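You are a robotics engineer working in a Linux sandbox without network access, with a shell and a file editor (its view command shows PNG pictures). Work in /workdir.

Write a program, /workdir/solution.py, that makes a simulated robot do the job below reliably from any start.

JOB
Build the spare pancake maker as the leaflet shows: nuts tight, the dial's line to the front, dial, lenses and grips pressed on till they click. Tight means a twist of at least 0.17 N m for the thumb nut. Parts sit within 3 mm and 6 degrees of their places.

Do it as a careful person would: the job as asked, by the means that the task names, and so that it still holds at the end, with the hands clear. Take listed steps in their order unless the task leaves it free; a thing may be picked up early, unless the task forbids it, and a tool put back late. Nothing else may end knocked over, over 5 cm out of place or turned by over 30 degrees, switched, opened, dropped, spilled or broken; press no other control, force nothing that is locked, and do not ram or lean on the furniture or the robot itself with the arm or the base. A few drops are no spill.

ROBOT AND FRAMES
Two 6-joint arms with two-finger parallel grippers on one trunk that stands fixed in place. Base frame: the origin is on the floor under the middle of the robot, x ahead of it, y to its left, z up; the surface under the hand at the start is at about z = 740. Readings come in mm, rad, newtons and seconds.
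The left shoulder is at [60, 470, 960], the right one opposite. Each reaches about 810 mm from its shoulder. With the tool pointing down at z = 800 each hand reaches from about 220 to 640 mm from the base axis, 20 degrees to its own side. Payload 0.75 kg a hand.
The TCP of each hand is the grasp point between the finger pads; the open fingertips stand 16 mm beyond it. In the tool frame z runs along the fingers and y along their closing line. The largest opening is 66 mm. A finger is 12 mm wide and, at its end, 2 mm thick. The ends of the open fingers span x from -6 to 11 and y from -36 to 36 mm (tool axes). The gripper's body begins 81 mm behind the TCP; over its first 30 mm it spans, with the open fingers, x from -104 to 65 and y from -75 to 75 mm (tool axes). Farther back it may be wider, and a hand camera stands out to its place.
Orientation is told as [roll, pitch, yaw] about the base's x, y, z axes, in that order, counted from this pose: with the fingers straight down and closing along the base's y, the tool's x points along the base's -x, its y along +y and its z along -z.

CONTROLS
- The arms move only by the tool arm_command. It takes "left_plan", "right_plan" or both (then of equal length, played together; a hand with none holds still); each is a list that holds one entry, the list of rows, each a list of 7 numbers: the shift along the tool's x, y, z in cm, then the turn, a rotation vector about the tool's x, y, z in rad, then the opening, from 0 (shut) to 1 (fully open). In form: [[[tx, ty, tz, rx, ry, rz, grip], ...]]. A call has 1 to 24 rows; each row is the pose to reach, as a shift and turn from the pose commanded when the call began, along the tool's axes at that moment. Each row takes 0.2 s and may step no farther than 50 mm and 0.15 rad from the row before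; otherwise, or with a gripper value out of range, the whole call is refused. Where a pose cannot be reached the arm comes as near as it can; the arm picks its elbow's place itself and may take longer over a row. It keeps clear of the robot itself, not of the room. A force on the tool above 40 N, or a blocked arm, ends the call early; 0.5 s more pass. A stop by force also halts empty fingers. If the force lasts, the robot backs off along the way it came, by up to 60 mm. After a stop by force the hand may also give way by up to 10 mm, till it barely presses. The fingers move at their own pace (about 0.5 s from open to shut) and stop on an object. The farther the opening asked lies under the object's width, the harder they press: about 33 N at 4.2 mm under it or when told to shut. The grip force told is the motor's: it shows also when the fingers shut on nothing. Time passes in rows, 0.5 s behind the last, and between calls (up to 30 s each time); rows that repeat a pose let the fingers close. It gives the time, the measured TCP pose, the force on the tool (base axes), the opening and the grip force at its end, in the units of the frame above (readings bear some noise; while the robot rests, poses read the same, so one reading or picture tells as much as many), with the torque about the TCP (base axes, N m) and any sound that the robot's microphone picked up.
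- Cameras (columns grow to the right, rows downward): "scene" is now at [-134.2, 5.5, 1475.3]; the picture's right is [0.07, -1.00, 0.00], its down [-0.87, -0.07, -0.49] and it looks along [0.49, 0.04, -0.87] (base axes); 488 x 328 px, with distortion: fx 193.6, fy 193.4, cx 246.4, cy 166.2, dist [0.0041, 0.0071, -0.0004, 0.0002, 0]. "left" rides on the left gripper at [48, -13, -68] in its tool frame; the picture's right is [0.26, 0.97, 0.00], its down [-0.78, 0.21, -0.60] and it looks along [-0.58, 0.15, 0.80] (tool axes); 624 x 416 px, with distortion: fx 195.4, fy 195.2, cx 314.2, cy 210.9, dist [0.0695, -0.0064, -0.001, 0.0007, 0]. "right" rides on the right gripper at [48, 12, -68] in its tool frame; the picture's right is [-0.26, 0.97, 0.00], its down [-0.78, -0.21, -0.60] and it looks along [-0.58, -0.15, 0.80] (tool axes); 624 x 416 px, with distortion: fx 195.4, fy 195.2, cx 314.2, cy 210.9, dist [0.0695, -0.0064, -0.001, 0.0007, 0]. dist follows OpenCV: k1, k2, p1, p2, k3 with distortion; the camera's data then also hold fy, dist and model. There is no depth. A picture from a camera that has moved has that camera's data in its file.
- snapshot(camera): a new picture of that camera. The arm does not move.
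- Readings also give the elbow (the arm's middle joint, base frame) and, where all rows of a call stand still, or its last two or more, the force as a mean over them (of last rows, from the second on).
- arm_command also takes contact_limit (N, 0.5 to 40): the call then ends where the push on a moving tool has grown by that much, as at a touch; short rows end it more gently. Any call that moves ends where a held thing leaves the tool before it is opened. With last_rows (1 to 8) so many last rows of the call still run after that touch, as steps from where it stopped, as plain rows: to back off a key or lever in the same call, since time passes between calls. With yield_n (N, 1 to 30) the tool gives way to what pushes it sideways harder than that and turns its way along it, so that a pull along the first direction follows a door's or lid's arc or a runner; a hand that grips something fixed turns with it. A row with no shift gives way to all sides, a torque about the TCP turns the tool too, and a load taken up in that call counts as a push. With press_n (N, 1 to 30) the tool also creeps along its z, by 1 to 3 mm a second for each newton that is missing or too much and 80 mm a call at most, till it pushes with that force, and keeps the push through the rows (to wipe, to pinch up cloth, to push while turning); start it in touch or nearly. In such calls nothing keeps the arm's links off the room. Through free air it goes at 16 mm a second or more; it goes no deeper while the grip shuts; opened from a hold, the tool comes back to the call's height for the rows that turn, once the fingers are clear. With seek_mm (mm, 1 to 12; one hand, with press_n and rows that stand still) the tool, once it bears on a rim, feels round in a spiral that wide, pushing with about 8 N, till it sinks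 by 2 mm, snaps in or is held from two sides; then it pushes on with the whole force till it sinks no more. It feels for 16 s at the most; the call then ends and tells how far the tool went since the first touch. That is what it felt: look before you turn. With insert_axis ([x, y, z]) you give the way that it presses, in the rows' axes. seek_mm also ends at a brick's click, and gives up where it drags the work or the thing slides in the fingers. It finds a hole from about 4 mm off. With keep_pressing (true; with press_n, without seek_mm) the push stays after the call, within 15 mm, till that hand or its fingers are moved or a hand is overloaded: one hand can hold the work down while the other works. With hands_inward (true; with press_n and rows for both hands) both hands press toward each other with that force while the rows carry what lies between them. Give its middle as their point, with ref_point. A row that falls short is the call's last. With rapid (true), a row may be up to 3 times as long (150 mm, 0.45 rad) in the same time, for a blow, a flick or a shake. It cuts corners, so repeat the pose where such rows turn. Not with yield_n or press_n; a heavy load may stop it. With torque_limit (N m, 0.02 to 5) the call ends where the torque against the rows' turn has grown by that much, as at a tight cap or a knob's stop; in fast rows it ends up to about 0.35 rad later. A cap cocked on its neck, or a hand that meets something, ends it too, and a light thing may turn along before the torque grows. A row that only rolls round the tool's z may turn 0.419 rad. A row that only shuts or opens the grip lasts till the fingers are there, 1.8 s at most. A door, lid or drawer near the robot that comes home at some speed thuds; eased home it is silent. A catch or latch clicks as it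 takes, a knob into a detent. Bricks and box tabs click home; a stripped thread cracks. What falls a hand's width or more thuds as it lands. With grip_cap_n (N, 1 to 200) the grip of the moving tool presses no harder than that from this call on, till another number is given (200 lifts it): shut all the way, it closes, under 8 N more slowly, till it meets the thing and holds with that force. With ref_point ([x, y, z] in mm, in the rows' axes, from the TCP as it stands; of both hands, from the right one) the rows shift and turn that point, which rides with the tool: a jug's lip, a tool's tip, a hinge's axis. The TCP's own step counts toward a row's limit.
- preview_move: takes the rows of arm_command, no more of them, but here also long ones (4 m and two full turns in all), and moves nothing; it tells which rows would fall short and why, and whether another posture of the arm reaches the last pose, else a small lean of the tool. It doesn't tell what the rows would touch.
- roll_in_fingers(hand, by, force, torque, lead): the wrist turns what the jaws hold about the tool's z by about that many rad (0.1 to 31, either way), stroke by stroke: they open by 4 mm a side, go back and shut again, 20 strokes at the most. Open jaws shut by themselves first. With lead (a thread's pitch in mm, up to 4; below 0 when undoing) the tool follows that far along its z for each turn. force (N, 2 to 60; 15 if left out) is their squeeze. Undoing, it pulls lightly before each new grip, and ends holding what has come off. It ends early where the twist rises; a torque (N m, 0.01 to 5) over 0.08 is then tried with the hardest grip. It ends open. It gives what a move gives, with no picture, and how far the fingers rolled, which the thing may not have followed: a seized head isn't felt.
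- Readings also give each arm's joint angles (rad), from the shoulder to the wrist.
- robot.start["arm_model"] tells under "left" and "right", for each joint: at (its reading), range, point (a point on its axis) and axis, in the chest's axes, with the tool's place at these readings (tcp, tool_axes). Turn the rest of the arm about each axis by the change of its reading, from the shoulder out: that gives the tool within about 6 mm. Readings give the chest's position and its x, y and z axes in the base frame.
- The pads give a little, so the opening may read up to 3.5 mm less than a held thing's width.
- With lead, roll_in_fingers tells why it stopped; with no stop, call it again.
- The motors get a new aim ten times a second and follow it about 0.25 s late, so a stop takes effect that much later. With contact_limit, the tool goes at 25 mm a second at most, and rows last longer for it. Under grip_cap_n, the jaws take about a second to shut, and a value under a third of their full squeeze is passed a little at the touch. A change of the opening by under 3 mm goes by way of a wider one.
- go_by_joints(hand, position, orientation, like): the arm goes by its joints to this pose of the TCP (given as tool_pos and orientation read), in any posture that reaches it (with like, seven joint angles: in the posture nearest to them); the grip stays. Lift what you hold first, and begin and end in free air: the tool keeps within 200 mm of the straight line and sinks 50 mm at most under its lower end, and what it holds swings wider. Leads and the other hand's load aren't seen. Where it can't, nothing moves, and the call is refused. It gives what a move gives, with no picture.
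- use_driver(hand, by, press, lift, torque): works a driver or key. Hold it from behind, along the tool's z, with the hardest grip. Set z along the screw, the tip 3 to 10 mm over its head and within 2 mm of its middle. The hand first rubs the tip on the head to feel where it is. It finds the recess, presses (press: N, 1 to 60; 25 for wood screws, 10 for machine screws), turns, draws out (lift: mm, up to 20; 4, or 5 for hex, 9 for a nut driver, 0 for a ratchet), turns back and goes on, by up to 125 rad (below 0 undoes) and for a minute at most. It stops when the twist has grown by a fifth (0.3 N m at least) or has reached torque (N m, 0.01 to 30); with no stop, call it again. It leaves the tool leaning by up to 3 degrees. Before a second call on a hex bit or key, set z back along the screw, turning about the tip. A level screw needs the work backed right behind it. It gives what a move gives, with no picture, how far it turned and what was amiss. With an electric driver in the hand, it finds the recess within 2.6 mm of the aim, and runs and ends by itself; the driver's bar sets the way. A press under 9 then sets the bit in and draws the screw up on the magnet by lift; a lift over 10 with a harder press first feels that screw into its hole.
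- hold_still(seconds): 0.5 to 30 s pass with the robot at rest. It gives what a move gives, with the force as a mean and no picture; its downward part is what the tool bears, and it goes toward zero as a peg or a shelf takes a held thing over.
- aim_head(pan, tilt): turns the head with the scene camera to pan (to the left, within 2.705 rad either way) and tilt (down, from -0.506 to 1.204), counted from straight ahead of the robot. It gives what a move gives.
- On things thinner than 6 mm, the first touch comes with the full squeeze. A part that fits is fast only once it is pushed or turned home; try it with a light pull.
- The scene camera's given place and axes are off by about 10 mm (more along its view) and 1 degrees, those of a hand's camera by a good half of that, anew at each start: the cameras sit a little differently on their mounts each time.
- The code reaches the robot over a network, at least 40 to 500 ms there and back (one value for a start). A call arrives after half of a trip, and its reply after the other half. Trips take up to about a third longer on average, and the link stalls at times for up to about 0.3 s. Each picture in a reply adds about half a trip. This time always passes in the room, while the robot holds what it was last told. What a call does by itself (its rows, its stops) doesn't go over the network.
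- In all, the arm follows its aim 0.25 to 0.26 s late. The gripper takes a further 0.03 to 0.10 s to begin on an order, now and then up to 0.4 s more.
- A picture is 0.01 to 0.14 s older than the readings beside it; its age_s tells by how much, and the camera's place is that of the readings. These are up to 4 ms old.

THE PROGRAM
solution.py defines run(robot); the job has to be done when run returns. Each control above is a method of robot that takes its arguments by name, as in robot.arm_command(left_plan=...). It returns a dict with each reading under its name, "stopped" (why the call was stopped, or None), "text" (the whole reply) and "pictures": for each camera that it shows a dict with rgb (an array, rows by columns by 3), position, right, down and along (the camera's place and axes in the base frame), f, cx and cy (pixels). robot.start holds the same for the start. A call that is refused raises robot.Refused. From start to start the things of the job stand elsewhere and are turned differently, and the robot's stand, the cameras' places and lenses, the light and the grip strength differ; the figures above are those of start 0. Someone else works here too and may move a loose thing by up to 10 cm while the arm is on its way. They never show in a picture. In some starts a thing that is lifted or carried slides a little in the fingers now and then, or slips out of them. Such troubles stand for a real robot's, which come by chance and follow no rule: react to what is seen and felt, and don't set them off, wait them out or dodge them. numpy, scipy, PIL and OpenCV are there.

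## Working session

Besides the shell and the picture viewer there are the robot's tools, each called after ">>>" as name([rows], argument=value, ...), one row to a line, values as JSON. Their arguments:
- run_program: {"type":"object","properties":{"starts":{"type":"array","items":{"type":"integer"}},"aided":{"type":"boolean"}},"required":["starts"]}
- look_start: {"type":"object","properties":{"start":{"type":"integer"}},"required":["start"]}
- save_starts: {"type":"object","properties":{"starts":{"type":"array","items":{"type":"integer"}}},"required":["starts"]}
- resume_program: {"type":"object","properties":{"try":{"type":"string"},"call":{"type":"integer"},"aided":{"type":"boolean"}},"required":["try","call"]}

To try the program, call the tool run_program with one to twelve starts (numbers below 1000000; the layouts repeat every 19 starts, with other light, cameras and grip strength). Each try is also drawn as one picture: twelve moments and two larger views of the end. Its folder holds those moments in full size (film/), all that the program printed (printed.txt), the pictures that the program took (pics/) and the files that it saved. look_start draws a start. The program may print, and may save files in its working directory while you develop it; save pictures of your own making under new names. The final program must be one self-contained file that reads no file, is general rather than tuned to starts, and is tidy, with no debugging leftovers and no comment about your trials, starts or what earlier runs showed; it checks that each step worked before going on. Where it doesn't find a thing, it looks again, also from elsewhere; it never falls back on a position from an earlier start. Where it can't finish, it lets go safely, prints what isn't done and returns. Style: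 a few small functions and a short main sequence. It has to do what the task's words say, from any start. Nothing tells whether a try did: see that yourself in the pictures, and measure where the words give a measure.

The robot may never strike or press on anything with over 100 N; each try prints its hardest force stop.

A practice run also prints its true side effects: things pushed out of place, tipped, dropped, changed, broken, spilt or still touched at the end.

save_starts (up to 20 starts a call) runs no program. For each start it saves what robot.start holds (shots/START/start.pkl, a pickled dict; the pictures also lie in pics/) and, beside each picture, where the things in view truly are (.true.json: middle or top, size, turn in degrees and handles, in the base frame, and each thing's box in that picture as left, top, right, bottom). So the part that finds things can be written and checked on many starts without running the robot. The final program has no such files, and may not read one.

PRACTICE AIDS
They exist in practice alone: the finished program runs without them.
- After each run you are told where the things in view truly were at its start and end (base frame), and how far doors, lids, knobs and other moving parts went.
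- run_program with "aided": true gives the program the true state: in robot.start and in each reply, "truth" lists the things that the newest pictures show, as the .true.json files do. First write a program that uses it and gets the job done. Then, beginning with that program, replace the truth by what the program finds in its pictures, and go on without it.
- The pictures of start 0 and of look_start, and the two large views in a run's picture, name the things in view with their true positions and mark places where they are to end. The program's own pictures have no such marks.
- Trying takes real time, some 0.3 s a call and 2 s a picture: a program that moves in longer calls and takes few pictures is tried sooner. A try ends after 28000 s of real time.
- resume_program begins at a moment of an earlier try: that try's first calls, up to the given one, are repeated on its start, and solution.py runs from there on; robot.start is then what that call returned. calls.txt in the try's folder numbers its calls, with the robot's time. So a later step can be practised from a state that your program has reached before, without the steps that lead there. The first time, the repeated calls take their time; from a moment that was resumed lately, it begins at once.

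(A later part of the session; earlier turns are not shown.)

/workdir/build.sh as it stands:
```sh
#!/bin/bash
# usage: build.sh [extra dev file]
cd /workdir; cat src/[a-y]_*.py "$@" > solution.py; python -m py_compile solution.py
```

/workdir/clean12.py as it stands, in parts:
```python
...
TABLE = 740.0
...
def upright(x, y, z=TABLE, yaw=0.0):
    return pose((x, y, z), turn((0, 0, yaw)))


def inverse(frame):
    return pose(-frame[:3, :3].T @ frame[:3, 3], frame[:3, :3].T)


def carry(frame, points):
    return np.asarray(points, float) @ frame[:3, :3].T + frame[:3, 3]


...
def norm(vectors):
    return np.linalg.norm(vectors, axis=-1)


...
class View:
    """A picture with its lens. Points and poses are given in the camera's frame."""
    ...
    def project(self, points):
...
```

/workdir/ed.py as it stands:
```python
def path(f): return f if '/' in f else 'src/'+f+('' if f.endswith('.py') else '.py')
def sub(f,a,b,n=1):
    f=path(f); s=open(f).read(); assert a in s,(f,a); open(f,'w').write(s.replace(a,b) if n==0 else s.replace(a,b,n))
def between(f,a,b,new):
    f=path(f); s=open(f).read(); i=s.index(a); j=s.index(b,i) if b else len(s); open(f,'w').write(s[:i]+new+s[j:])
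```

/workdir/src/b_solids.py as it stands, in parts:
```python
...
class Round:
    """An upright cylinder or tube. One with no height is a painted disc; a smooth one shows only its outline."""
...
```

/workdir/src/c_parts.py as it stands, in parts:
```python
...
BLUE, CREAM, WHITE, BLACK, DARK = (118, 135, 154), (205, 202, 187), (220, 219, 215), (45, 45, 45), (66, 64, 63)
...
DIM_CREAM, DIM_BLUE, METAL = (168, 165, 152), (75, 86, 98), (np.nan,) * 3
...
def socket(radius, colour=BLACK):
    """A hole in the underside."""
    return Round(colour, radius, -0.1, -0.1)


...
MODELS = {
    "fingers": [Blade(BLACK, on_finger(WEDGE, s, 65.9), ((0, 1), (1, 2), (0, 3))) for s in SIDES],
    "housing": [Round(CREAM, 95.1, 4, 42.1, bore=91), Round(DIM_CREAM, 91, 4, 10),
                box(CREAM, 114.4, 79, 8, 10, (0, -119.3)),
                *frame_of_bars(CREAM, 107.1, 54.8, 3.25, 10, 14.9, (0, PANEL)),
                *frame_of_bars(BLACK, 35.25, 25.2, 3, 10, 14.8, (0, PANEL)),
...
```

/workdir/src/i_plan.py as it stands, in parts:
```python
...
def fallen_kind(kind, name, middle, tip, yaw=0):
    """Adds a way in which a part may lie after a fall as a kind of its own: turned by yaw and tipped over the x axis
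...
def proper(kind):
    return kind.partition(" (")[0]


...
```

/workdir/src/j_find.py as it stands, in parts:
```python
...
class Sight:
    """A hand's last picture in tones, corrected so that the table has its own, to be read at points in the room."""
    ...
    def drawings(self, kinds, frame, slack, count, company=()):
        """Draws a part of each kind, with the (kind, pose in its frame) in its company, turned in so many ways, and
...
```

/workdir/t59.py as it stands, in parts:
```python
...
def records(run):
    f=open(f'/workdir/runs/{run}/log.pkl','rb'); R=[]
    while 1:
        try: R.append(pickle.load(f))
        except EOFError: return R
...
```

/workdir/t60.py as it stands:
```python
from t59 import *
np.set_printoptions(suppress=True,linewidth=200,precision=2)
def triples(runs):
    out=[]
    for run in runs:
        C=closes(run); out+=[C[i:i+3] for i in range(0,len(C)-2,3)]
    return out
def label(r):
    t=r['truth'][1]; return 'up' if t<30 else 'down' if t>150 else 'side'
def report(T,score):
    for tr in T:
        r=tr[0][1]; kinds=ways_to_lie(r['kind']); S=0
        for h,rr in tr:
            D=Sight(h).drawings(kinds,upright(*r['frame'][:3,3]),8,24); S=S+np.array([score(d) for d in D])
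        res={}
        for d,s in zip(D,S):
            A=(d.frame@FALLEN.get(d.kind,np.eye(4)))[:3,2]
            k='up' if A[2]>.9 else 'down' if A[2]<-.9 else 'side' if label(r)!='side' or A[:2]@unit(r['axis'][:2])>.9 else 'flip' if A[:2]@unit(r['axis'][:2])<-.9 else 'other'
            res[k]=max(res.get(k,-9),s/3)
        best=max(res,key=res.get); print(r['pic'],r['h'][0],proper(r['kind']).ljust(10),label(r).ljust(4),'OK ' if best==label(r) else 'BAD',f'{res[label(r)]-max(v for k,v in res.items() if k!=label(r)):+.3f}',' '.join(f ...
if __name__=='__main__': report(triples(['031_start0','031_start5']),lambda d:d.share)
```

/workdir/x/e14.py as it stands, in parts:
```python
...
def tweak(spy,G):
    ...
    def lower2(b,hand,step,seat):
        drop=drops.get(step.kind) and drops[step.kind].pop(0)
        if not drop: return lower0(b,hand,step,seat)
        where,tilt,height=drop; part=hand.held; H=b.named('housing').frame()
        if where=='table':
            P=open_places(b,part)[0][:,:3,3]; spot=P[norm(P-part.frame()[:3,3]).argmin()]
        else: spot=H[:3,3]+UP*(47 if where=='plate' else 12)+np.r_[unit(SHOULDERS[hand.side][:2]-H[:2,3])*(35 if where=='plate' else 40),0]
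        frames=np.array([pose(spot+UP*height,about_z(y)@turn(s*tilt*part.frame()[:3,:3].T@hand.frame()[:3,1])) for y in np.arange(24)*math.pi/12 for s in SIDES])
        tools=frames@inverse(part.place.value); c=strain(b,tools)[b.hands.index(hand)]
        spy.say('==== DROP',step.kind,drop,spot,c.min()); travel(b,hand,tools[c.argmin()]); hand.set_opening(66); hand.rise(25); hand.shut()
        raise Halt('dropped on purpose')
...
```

```bash
cd /workdir && grep -n "does not sit" -B22 mock/m_start5_/trace.txt | cut -c1-170; cat /tmp/m0.txt; pgrep -f mock.py; grep -E "DROP|found|EXAMINE|  is |stand_up|FINAL|!!|END|Error|reject" mock/m_start0_/trace.txt | sed -n '17,60p' | cut -c1-170; tail -3 mock/m_start0_/trace.txt
```

```text
116-[72 p24 144s] held [0.98, 0.98, 0.98] 
117-[72 p24 144s] see housing ok q=0.93 chi=0 [0.1 0. 0.1] [ 0. -0. -0.]
118-[72 p24 144s] at [ -34.8 -125.8 18.1] 0.1 0.2 truth (([ -34.8, -125.8, 18.1]), 180, 0)
119-[73 p24 146s] < arm_command [''] None
120-[74 p24 147s] < arm_command [''] None
121-[74 p24 147s] settle 2 [-0.3 -0.8 -0.8] -> [-0.8 -0.8 0.7] [ 0.3 -0.3 -0.1] bias [ 1.2 -1.7 3. 0. -1. -0. ]
122-[75 p24 149s] < arm_command [''] None
123-[75 p24 149s] TAP [ 1.5 -2.5 4.4]
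124-[76 p24 151s] < arm_command [''] None
125-[76 p24 151s] press 3 [-1.9 2.8 -0.5] h (([ -38.8, -130.1, 9.9]), 0.2, 0.9) 13
126-[76 p24 151s] - let_go
127-[77 p24 152s] < arm_command [''] None
128-[78 p24 153s] < arm_command [''] None
129-[79 p24 155s] < arm_command [''] None
130-[79 p24 155s] - check_view
131-[80 p25 155s] see housing ok q=0.89 chi=0 [-0. 0.1 -0. ] [ 0. -0. 0.]
132-[80 p25 155s] see fuse ok q=0.59 chi=28 [ 3.9 -0. -0.4] [0.7 2.2 0. ]
133-[80 p25 155s] - overlook
134-[81 p25 158s] < arm_command [''] None
135-[81 p25 158s] - check_view
136-[82 p26 158s] see housing ok q=0.85 chi=0 [-0. 0.3 0.1] [ 0. -0. -0.]
137-[82 p26 158s] see fuse ok q=0.90 chi=10 [-0.2 1.9 3.9] [-0.6 -0. -1.1]
138:[82 p26 158s] !!!! TROUBLE the fuse does not sit right ['work', 'advance', 'fit_part']
12430
12432
[23 p9 45s] found nut [ 442.2 -196.1 740. ] 0 share 0.93 detail 0.85
[238 p68 410s] FINAL plate [ 0. -0. 0.] [-0. 0. -0.] truth (([ 0., 0., 42.]), 0, 0) wall 92 cpu 92
[246 p70 426s] < arm_command [''] None
[246 p70 426s] opening 23
[247 p70 428s] < arm_command [''] None
```

```bash
cd /workdir && while pgrep -f "mock.py 0" >/dev/null && [ $((n+=1)) -lt 100 ]; do sleep 2; done; cat /tmp/m0.txt | cut -c1-200; grep -E "DROP|found|EXAMINE|  is |stand_up|FINAL|!!|END|Error|reject" mock/m_start0_/trace.txt | sed -n '18,60p' | cut -c1-170
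```

```text
now nut (aslant) [412.9 131.3]
Setback: dropped on purpose
now nut [413.7 128.7]
now nut (aslant) [389.1   5.6]
Setback: dropped on purpose
now nut [ 416.9 -176.6]
now nut (on its side) [379.7 -54.3]
Setback: dropped on purpose
now nut [ 412.6 -186.9]
Setback: dropped on purpose
The pancake maker is built.
0 [] t 1494 unused [] not in: ['thermostat', 'fuse', 'cover', 'shield', 'insulator', 'insulator', 'insulator', 'element', 'dial', 'red lens', 'green lens', 'grip'] nuts [0, 0] cpu 226 MB 217
[238 p68 410s] FINAL plate [ 0. -0. 0.] [-0. 0. -0.] truth (([ 0., 0., 42.]), 0, 0) wall 92 cpu 92
[248 p71 428s] ==== DROP nut ('table', 0.75, 8) [415. 125. 740.] 2.7634029169299774
[253 p71 443s] !!!! TROUBLE dropped on purpose ['work', 'advance', 'fit_part']
[256 p72 450s] found nut (aslant) [416.9 131. 740. ] -124 share 0.84 detail 0.66
[264 p75 471s] EXAMINE nut (aslant) [416.9 131. 740. ] truth ([412.9358992400053, 131.27979309375613, 740.0], 31, -121.94400277233734)
[264 p75 471s] - stand_up
[283 p80 505s] found nut (aslant) [421.1 127.7 740. ] -105 share 0.85 detail 0.71
[291 p83 526s] EXAMINE nut (aslant) [421.1 127.7 740. ] truth ([413.6525518332341, 128.74824120950763, 740.0], 0, -44.68194232872851)
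[299 p86 539s] ==== DROP nut ('plate', 0.5, 30) [392.1 1.6 787. ] 2.0076154482676087
[304 p86 553s] !!!! TROUBLE dropped on purpose ['work', 'advance', 'fit_part']
[396 p113 756s] rejected nut (on its side) [582. 156.9 742.2] share 0.78 detail 0.17
[396 p113 756s] rejected nut (aslant) [531.3 141.3 742.2] share 0.48 detail 0.13
[396 p113 756s] found nut (aslant) [392.6 5.7 787.1] 32 share 0.90 detail 0.73
[406 p116 782s] EXAMINE nut (aslant) [392.6 5.7 787.1] truth ([389.0538412465085, 5.567561876586403, 787.0], 31, 74.4528914802324)
[406 p116 782s] - stand_up
[430 p121 831s] found nut [ 420.1 -177.2 740. ] -5 share 0.91 detail 0.83
[438 p124 854s] EXAMINE nut [ 420.1 -177.2 740. ] truth ([416.94717369511955, -176.55308957743986, 740.0], 0, -134.23445465335527)
[459 p130 893s] FINAL nut [ 0.3 -0.1 -0. ] [-0. 0. 0.] truth (([-76.4, -76.4, 53. ]), -133, 0) wall 149 cpu 150
[469 p133 909s] ==== DROP nut ('plate', 1.1, 25) [390.5 -54.1 786.9] 4.400693770648905
[474 p133 925s] !!!! TROUBLE dropped on purpose ['work', 'advance', 'fit_part']
[557 p160 1104s] found nut (aslant) [384.1 -53.9 787. ] -64 share 0.58 detail 0.63
[565 p163 1123s] EXAMINE nut (aslant) [384.1 -53.9 787. ] truth ([379.680016496741, -54.267945482458494, 787.0], 90, -90.13636931931677)
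[565 p163 1123s] - stand_up
[584 p168 1161s] found nut [ 415.9 -187.3 740. ] -4 share 0.93 detail 0.85
[592 p171 1183s] EXAMINE nut [ 415.9 -187.3 740. ] truth ([412.64486603426684, -186.93144172270712, 740.0], 0, -179.84758416521808)
[613 p177 1216s] FINAL nut [ 0.1 -0.1 -0.1] [ 0. 0. -0.] truth (([76.4, 76.4, 53. ]), -180, 0) wall 190 cpu 192
[623 p180 1232s] ==== DROP grip ('plate', 0.5, 30) [390.3 -54. 786.9] 0.6920385479725047
[628 p180 1244s] !!!! TROUBLE dropped on purpose ['work', 'advance', 'fit_part']
[708 p207 1414s] found grip [390.8 -54.3 787. ] 0 share 0.99 detail 0.94
[716 p210 1433s] EXAMINE grip [390.8 -54.3 787. ] truth ([387.6183796891715, -54.03591362374972, 787.0], 0, -73.11979044801406)
[741 p215 1486s] FINAL grip [-0. 0. 0.] [0. 0. 0.] truth (([-113.9, 0.2, 75.9]), -44, 0) wall 224 cpu 226
[745 p215 1494s] END wall 224 cpu 226
```

```bash
cd /workdir && cat >> x/e14.py <<'E'
    lf=look_from; state={'n':0}
    def lf2(b,hand,tool,floors=(TABLE,)):
        if floors==[TABLE] and spy.offtable>1 and spy.last!='table':
            state['n']+=1
            if state['n']%26>2: return
        return lf(b,hand,tool,floors)
    G['look_from']=lf2; spy.offtable=0; spy.last='table'
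    su=G['stand_up']
    def su2(*a): su(*a); spy.last='table'
    G['stand_up']=su2
E
python - <<'E'
from ed import *
sub('./x/e14.py',"where,tilt,height=drop;","where,tilt,height=drop; spy.last=where; spy.offtable+=where!='table';")
E
./build.sh x/lib.py x/e14.py
```

```text
(no output)
```

>>> run_program(starts=[58,61], aided=true)

```text
start 58: the program ran to its end; ended at 721 s after 355 calls; force stops 0; side effects: none; picture: runs/032_start58/film.png
truly, at the start (base frame, mm): pancake maker housing middle [513.0, 12.0, 769.0], turned -89.0 degrees; thermostat middle [275.0, -62.0, 760.0], turned -15.0 degrees; heat fuse middle [292.0, 205.0, 748.0], turned 67.0 degrees; control cover middle [387.0, 212.0, 758.0], turned -107.0 degrees; heat shield middle [546.0, 227.0, 752.0], turned -94.0 degrees; insulator middle [618.0, -175.0, 753.0], turned -34.0 degrees; insulator middle [366.0, -171.0, 753.0], turned 159.0 degrees; insulator middle [513.0, -178.0, 753.0], turned 34.0 degrees; heating element middle [455.0, 425.0, 764.0], turned -79.0 degrees; hot plate middle [476.0, -331.0, 755.0], turned 175.0 degrees; heat dial middle [414.0, 311.0, 748.0], turned -57.0 degrees; red lens middle [316.0, 146.0, 748.0], turned -79.0 degrees; green lens middle [311.0, 97.0, 748.0], turned -75.0 degrees; thumb nut middle [348.0, -9.0, 747.0], turned -95.0 degrees; handle grip middle [429.0, -121.0, 757.0], turned 33.0 degrees; thumb nut middle [326.0, -60.0, 747.0], turned -75.0 degrees
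truly, at the end (base frame, mm): pancake maker housing middle [376.0, 9.0, 769.0], turned -110.0 degrees; thermostat middle [275.0, -62.0, 760.0], turned -15.0 degrees; heat fuse middle [292.0, 205.0, 748.0], turned 67.0 degrees; control cover middle [387.0, 212.0, 758.0], turned -107.0 degrees; heat shield middle [546.0, 227.0, 752.0], turned -94.0 degrees; insulator middle [618.0, -175.0, 753.0], turned -34.0 degrees; insulator middle [330.0, -450.0, 753.0], turned 65.0 degrees; insulator middle [513.0, -178.0, 753.0], turned 34.0 degrees; heating element middle [455.0, 425.0, 764.0], turned -79.0 degrees; hot plate middle [406.0, -1.0, 797.0], turned 70.0 degrees; heat dial middle [414.0, 311.0, 748.0], turned -57.0 degrees; thumb nut middle [563.0, 355.0, 750.0], turned -11.0 degrees; handle grip middle [556.0, -450.0, 757.0], turned -16.0 degrees; thumb nut middle [481.0, -476.0, 747.0], turned -113.0 degrees; handle grip middle [405.0, -475.0, 757.0], turned 170.0 degrees; element rest middle [467.0, 427.0, 750.0], turned -79.0 degrees
Setback: the insulator has slipped
Setback: an arm halted: stopped in row 8 (right hand): the held thing left the tool; the commanded pose is now the measured one
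Setback: dropped on purpose
Setback: the nut (on its side) is out of reach
Setback: the nut (on its side) is out of reach
Setback: the nut (on its side) is out of reach
Setback: the nut (on its side) is out of reach
Setback: the nut (on its side) is out of reach
Setback: the nut (on its side) is out of reach
Setback: the nut (on its side) is out of reach
Setback: the nut (on its side) is out of reach
Setback: the nut (on its side) is out of reach
Not done: nut, nut, grip

start 61: the program ran to its end; ended at 186 s after 59 calls; force stops 0; side effects: none; picture: runs/032_start61/film.png
truly, at the start (base frame, mm): pancake maker housing middle [506.0, 0.0, 769.0], turned -89.0 degrees; thermostat middle [313.0, 182.0, 760.0], turned -106.0 degrees; heat fuse middle [410.0, 336.0, 748.0], turned -61.0 degrees; control cover middle [306.0, 276.0, 758.0], turned 99.0 degrees; heat shield middle [497.0, 219.0, 752.0], turned -173.0 degrees; insulator middle [358.0, -373.0, 753.0], turned -24.0 degrees; insulator middle [382.0, -186.0, 753.0], turned -178.0 degrees; insulator middle [363.0, -258.0, 753.0], turned 74.0 degrees; heating element middle [537.0, 413.0, 764.0], turned -110.0 degrees; hot plate middle [529.0, -264.0, 755.0], turned -84.0 degrees; heat dial middle [381.0, 289.0, 748.0], turned 71.0 degrees; red lens middle [274.0, 128.0, 748.0], turned -60.0 degrees; green lens middle [346.0, -56.0, 748.0], turned -108.0 degrees; thumb nut middle [297.0, -50.0, 747.0], turned -109.0 degrees; handle grip middle [302.0, -172.0, 757.0], turned 172.0 degrees; thumb nut middle [294.0, -100.0, 747.0], turned -35.0 degrees
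truly, at the end (base frame, mm): pancake maker housing middle [506.0, 0.0, 769.0], turned -89.0 degrees; thermostat middle [313.0, 182.0, 760.0], turned -106.0 degrees; heat fuse middle [389.0, 264.0, 748.0], turned -55.0 degrees; control cover middle [306.0, 276.0, 758.0], turned 99.0 degrees; heat shield middle [497.0, 219.0, 752.0], turned -173.0 degrees; insulator middle [358.0, -373.0, 753.0], turned -24.0 degrees; insulator middle [382.0, -186.0, 753.0], turned -178.0 degrees; insulator middle [363.0, -258.0, 753.0], turned 74.0 degrees; heating element middle [537.0, 413.0, 764.0], turned -110.0 degrees; hot plate middle [529.0, -264.0, 755.0], turned -84.0 degrees; heat dial middle [381.0, 289.0, 748.0], turned 71.0 degrees; red lens middle [274.0, 128.0, 748.0], turned -60.0 degrees; green lens middle [346.0, -56.0, 748.0], turned -108.0 degrees; thumb nut middle [297.0, -50.0, 747.0], turned -109.0 degrees; handle grip middle [302.0, -172.0, 757.0], turned 172.0 degrees; thumb nut middle [294.0, -100.0, 747.0], turned -35.0 degrees
Setback: dropped on purpose
Setback: the fuse is out of reach
Setback: the fuse is out of reach
Setback: the fuse is out of reach
Setback: the fuse is out of reach
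Setback: the fuse is out of reach
Setback: the fuse is out of reach
Setback: the fuse is out of reach
Setback: the fuse is out of reach
Setback: the fuse is out of reach
Not done: fuse, thermostat, shield, insulator, insulator
```

```bash
cd /workdir; for s in 58 61; do grep -E "DROP|found|EXAMINE|  is |stand_up|FINAL|!!|END|Error|reject|==|truth \[\(" runs/032_start$s/trace.txt | awk -F'[][ ]' '$2>28' | head -42 | cut -c1-190; echo; done; python t59.py 032_start58; cp v/a.png v/b.png; python t59.py 032_start61; python -c "
import cv2,numpy as np; cv2.imwrite('v/a.png',np.vstack([cv2.imread('v/b.png'),cv2.imread('v/a.png')]))"
```

```text
[30 p12 88s] == relay ('nut', 'left', 4.6, ([352.4, -10. , 739.7]), '->', ([565., 350., 740.]), 'lean', 0)
[51 p17 129s] == relay ('nut', 'right', 2.8, ([331.3, -61.1, 739.8]), '->', ([ 315., -125., 740.]), 'lean', 0)
[69 p22 159s] == relay ('green lens', 'left', 4.9, ([315. , 95.4, 739.9]), '->', ([340., 300., 740.]), 'lean', 0)
[89 p27 194s] == relay ('grip', 'right', 10.5, ([ 434.7, -121.2, 740.1]), '->', ([ 440., -175., 740.]), 'lean', 0)
[110 p32 228s] == drag ('housing', 'right', 15.7, ([549.3, 13.5, 739.9]), '->', ([412.1, -7. , 740. ]), 'lean', 14)
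[133 p35 269s] == relay ('nut', 'right', 3.9, ([ 313.7, -125.2, 740. ]), '->', ([ 490., -475., 740.]), 'lean', 0)
[153 p40 312s] == relay ('insulator', 'right', 4.6, ([ 371.8, -172.3, 740. ]), '->', ([ 565., -475., 740.]), 'lean', 0)
[161 p43 325s] !!!! TROUBLE the insulator has slipped ['work', 'advance', 'clear_for', 'relay', 'pick', 'check_hold']
[177 p48 355s] EXAMINE insulator [ 373.3 -170.5 740. ] truth ([367.0, -171.0, 753.0], 0, 160.0)
[177 p48 355s] == relay ('insulator', 'right', 4.6, ([ 373.9, -170.6, 740.1]), '->', ([ 565., -475., 740.]), 'lean', 0)
[187 p51 383s] !!!! TROUBLE an arm halted: stopped in row 8 (right hand): the held thing left the tool; the commanded pose is now the measured one ['work', 'advance', 'clear_for', 'relay', '
[195 p53 398s] found insulator [ 378.7 -158.7 740. ] 0 share 0.91 detail 0.83
[202 p56 416s] EXAMINE insulator [ 378.7 -158.7 740. ] truth ([373.0, -158.0, 753.0], 0, 154.0)
[202 p56 416s] == relay ('grip', 'right', 11.3, ([ 439.4, -175.2, 740. ]), '->', ([ 565., -450., 740.]), 'lean', 0)
[219 p61 456s] == relay ('grip', 'right', 3.8, ([ 317.3, -186.1, 740.4]), '->', ([ 415., -475., 740.]), 'lean', 0)
[237 p66 487s] == relay ('insulator', 'right', 5.8, ([ 379.6, -157.9, 740. ]), '->', ([ 340., -450., 740.]), 'lean', 7)
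[254 p71 517s] == drag ('plate', 'right', 22.4, ([ 482.8, -330.9, 739.6]), '->', ([ 378.8, -217. , 740. ]), 'lean', 0)
[275 p74 555s] == fit_part ('plate', 'left', 5.5, ([ 390.6, -209.1, 740. ]), '->', ([ 0., 0., 42.]), 'lean', 28) ('plate', 'right', 1.5, ([ 390.6, -209.1, 740. ]), '->', ([ 0., 0., 42.]), 'l
[317 p86 629s] FINAL plate [-0.3 0.8 0.2] [ 0.1 -0. 0.1] truth (([-0.9, -0.4, 42. ]), 180, 0) wall 849 cpu 102
[317 p86 629s] == fit_part ('nut', 'left', 1.5, ([566.5, 350.2, 740. ]), '->', ([-76.4, -76.4, 53. ]), 'lean', 0)
[331 p89 654s] ==== DROP nut ('table', 0.75, 8) [565. 350. 740.] 2.7580466242005146
[336 p89 669s] !!!! TROUBLE dropped on purpose ['work', 'advance', 'fit_part']
[339 p90 674s] rejected nut (aslant) [698.8 228.4 740. ] share 0.53 detail 0.27
[339 p90 674s] rejected nut (aslant) [697.7 168.6 740. ] share 0.50 detail 0.16
[339 p90 674s] rejected nut (aslant) [698.7 168.6 740. ] share 0.44 detail 0.11
[339 p90 674s] rejected nut [690.8 216.3 740. ] share 0.42 detail 0.23
[339 p90 674s] rejected nut (aslant) [180.5 335.8 740. ] share 0.32 detail 0.20
[341 p91 681s] rejected nut (aslant) [703.8 227. 740. ] share 0.48 detail 0.24
[341 p91 681s] rejected nut (on its side) [700.2 163.7 740. ] share 0.42 detail 0.09
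[341 p91 681s] rejected nut (aslant) [701.3 216.3 740. ] share 0.38 detail 0.11
[343 p92 685s] rejected nut (on its side) [232.8 583.8 740. ] share 0.50 detail 0.27
[343 p92 685s] rejected nut (on its side) [564.2 357.2 740. ] share 0.50 detail 0.34
[345 p93 692s] rejected nut (aslant) [696.6 166.2 740. ] share 0.55 detail 0.23
[345 p93 692s] rejected nut (aslant) [701.3 228.4 740. ] share 0.51 detail 0.22
[345 p93 692s] found nut (on its side) [766.9 215.5 740. ] 168 share 0.50 detail 0.31
[351 p96 706s] EXAMINE nut (on its side) [766.9 215.5 740. ] truth ([563.0, 355.0, 750.0], 47, -11.0)
[351 p96 706s] - stand_up
[351 p96 706s] == relay ('nut (on its side)', 'left', inf, ([756.4, 199. , 740. ]), '->', ([565., 350., 740.]), 'lean', 48)
[351 p96 706s] !!!! TROUBLE the nut (on its side) is out of reach ['work', 'set_right', 'stand_up', 'relay']
[351 p96 706s] truth [('thumb nut', [563.0, 355.0, 750.0], 47)]
[351 p96 706s] - stand_up
[351 p96 706s] == relay ('nut (on its side)', 'left', inf, ([756.4, 199. , 740. ]), '->', ([565., 350., 740.]), 'lean', 48)

[30 p12 87s] == fit_part ('fuse', 'left', 4.4, ([420.2, 328.4, 740. ]), '->', ([ -34., -126., 10.]), 'lean', 0)
[40 p15 108s] ==== DROP fuse ('table', 0.6, 70) [440. 325. 740.] 2.1380710924186155
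[44 p15 119s] !!!! TROUBLE dropped on purpose ['work', 'advance', 'fit_part']
[47 p16 123s] found fuse [397.7 256.4 740. ] 125 share 0.87 detail 0.73
[55 p19 147s] EXAMINE fuse [397.7 256.4 740. ] truth ([389.0, 264.0, 748.0], 0, -55.0)
[55 p19 147s] == relay ('fuse', 'left', 92.6, ([395.7, 258.3, 740. ]), '->', ([440., 325., 740.]), 'lean', 14)
[55 p19 147s] !!!! TROUBLE the fuse is out of reach ['work', 'advance', 'relay']
[55 p19 147s] == relay ('fuse', 'left', 92.6, ([395.7, 258.3, 740. ]), '->', ([440., 325., 740.]), 'lean', 14)
[55 p19 147s] !!!! TROUBLE the fuse is out of reach ['work', 'advance', 'relay']
[55 p19 147s] == relay ('fuse', 'left', 92.6, ([395.7, 258.3, 740. ]), '->', ([440., 325., 740.]), 'lean', 14)
[55 p19 147s] !!!! TROUBLE the fuse is out of reach ['work', 'advance', 'relay']
[55 p19 147s] == relay ('fuse', 'left', 92.6, ([395.7, 258.3, 740. ]), '->', ([440., 325., 740.]), 'lean', 14)
[55 p19 147s] !!!! TROUBLE the fuse is out of reach ['work', 'advance', 'relay']
[55 p19 147s] == relay ('fuse', 'left', 92.6, ([395.7, 258.3, 740. ]), '->', ([440., 325., 740.]), 'lean', 14)
[55 p19 147s] !!!! TROUBLE the fuse is out of reach ['work', 'advance', 'relay']
[55 p19 147s] == relay ('fuse', 'left', 92.6, ([395.7, 258.3, 740. ]), '->', ([440., 325., 740.]), 'lean', 14)
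[55 p19 147s] !!!! TROUBLE the fuse is out of reach ['work', 'advance', 'relay']
[55 p19 147s] == relay ('fuse', 'left', 92.6, ([395.7, 258.3, 740. ]), '->', ([440., 325., 740.]), 'lean', 14)
[55 p19 147s] !!!! TROUBLE the fuse is out of reach ['work', 'advance', 'relay']
[55 p19 147s] == relay ('fuse', 'left', 92.6, ([395.7, 258.3, 740. ]), '->', ([440., 325., 740.]), 'lean', 14)
[55 p19 147s] !!!! TROUBLE the fuse is out of reach ['work', 'advance', 'relay']
[55 p19 147s] == relay ('fuse', 'left', 92.6, ([395.7, 258.3, 740. ]), '->', ([440., 325., 740.]), 'lean', 14)
[55 p19 147s] !!!! TROUBLE the fuse is out of reach ['work', 'advance', 'relay']
[59 p19 186s] END wall 266 cpu 61
```

View /workdir/v/a.png

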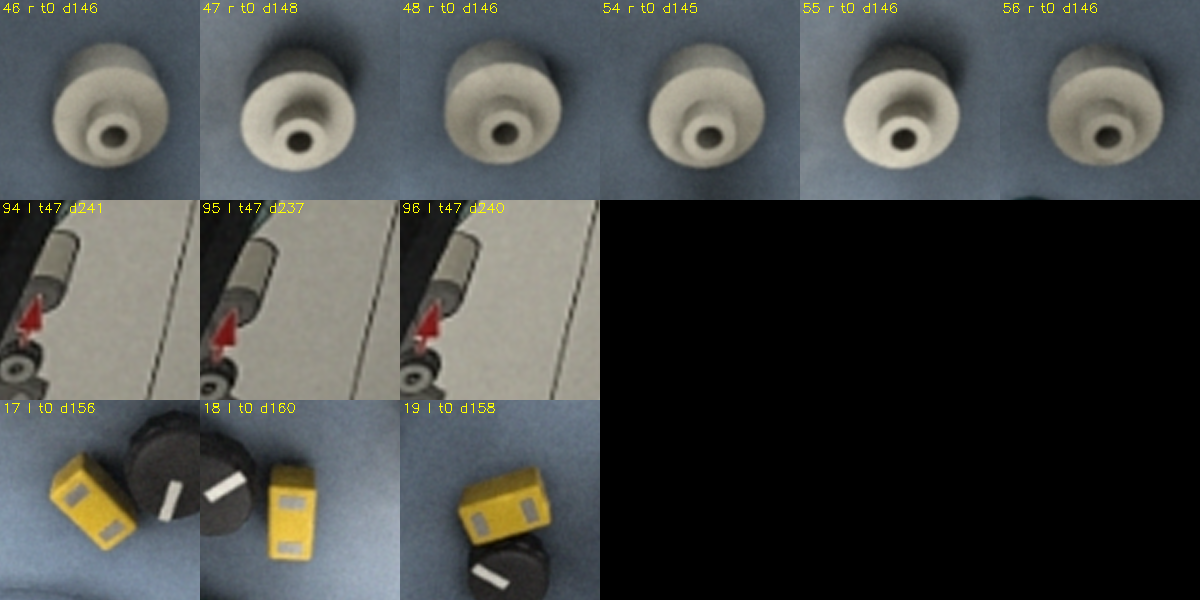

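```bash
cd /workdir && export OMP_NUM_THREADS=1 && cat > t66.py <<'E'
from t60 import *
T=[t for t in triples(['031_start0']) if proper(t[0][1]['kind'])=='nut']
for R,r,L,Ht in [(12.15,4.5,4.6,15.1),(12,5.5,5,15),(12,6,5,15),(12,6,6,15),(12,6.5,6,15),(12,7,6,15),(12,6,7,15),(11.5,6,6,15),(11.5,6.5,6,15),(12,6,6,14),(12,6,6,16)]:
    MODELS['nut']=[Round(METAL,R,L,Ht),Round(METAL,r,0,L),Round(BLACK,3.15,Ht,Ht),socket(3.15)]; out=[]
    for nm,tip in (('on its side',90),('upside down',180)): fallen_kind('nut',nm,10,tip)
    for tr in T:
        k={'up':'nut','side':'nut (on its side)','down':'nut (upside down)'}[label(tr[0][1])]
        out.append(np.max(sum(np.array([d.detail for d in Sight(h).drawings([k,'nut'],upright(*tr[0][1]['frame'][:3,3]),8,24)[:-1]]) for h,_ in tr))/3)
    print(R,r,L,Ht,np.array(out)*100,np.mean(out).round(3))
E
python t66.py; python - <<'E'
import sys; sys.argv=['x']
from t59 import *
R=records('032_start58'); P={r['pic']:r for r in R if r['tag']=='pic'}; T=[]
for k in range(90,94):
    d=dict(P[k]['data']); d['rgb']=cv2.imdecode(d['rgb'],1); v=View(d); p=carry(inverse(v.told),(563,355,750)); c=v.project(p); print(k,c,norm(p))
    T.append(cv2.resize(cv2.getRectSubPix(d['rgb'],(90,90),tuple(map(float,c))),(300,300),interpolation=cv2.INTER_CUBIC))
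cv2.imwrite('v/a.png',np.hstack(T)[...,::-1])
E
```

```text
12.15 4.5 4.6 15.1 [55.82 67.78 72.15 61.41 77.4 ] 0.669
12 5.5 5 15 [56.3  69.89 74.86 62.46 76.12] 0.679
12 6 5 15 [56.03 69.99 76.21 61.95 76.12] 0.681
12 6 6 15 [55.37 69.54 75.37 61.04 75.77] 0.674
12 6.5 6 15 [53.95 68.81 75.91 59.76 75.77] 0.668
12 7 6 15 [52.33 67.67 75.64 58.2  75.77] 0.659
12 6 7 15 [52.62 65.7  74.13 58.51 75.58] 0.653
11.5 6 6 15 [55.68 68.92 70.5  62.75 70.14] 0.656
11.5 6.5 6 15 [55.03 68.21 70.53 61.11 70.14] 0.65
12 6 6 14 [52.81 67.29 74.61 59.51 73.7 ] 0.656
12 6 6 16 [54.76 69.46 77.06 60.55 76.15] 0.676
90 [233.73558366 179.23603388] 343.9187549407564
91 [282.19392711  32.05515345] 290.87529974200277
92 [282.69934483 205.2487347 ] 423.50433291762204
93 [384.69917548  24.30731555] 281.8357855205758
```

View /workdir/v/a.png

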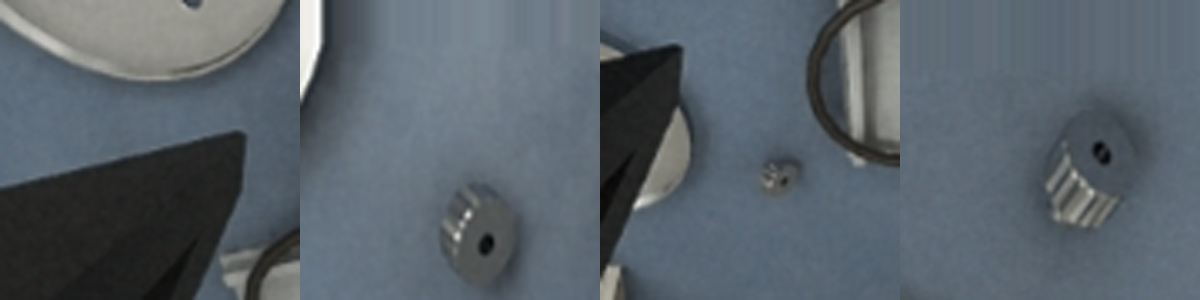

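```bash
cd /workdir; ls; wc -l src/*.py
```

```text
__pycache__
all17.sh
base0.py
build.sh
bund.py
cal0.pkl
cams.pkl
ck.py
clean11.py
clean12.py
dev.py
ed.py
fin.py
fing.py
halts.py
hb.pkl
hb2.pkl
mb.py
mb1.pkl
mb2.pkl
mb3.pkl
mock
mock.py
mods.py
nut.sh
off.py
p1.py
p10.py
p11.py
p12.py
p13.py
p14.py
p15.py
p2.py
p3.py
p4.py
p5.py
p6.py
p7.py
p8.py
p9.py
pan.py
parts.pkl
pics
rows.pkl
runs
sheet.py
shots
show.py
solution.py
src
src_old10
src_old11
src_old12
src_old13
src_old4
src_old5
src_old7
src_old9
start0
t1.py
t10.py
t11.py
t12.py
t13.py
t14.py
t15.py
t16.py
t17.py
t18.py
t19.py
t2.py
t20.py
t21.py
t22.py
t23.py
t24.py
t25.py
t26.py
t27.py
t28.py
t29.py
t3.py
t30.py
t31.py
t32.py
t33.py
t34.py
t35.py
t36.py
t37.py
t38.py
t39.py
t4.py
t40.py
t41.py
t42.py
t43.py
t44.py
t45.py
t46.py
t47.py
t48.py
t49.py
t5.py
t50.py
t51.py
t52.py
t53.py
t54.py
t55.py
t56.py
t57.py
t58.py
t59.py
t6.py
t60.py
t61.py
t62.py
t63.py
t64.py
t65.py
t66.py
t7.py
t8.py
t9.py
tools.py
tr.sh
ups.pkl
v
x
zoom.py
   104 src/a_geometry.py
   180 src/b_solids.py
    71 src/c_parts.py
   155 src/d_vision.py
   186 src/e_arm.py
    74 src/f_world.py
   282 src/g_hand.py
   456 src/i_plan.py
   224 src/j_find.py
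   409 src/k_moves.py
   187 src/m_main.py
  2328 total
```

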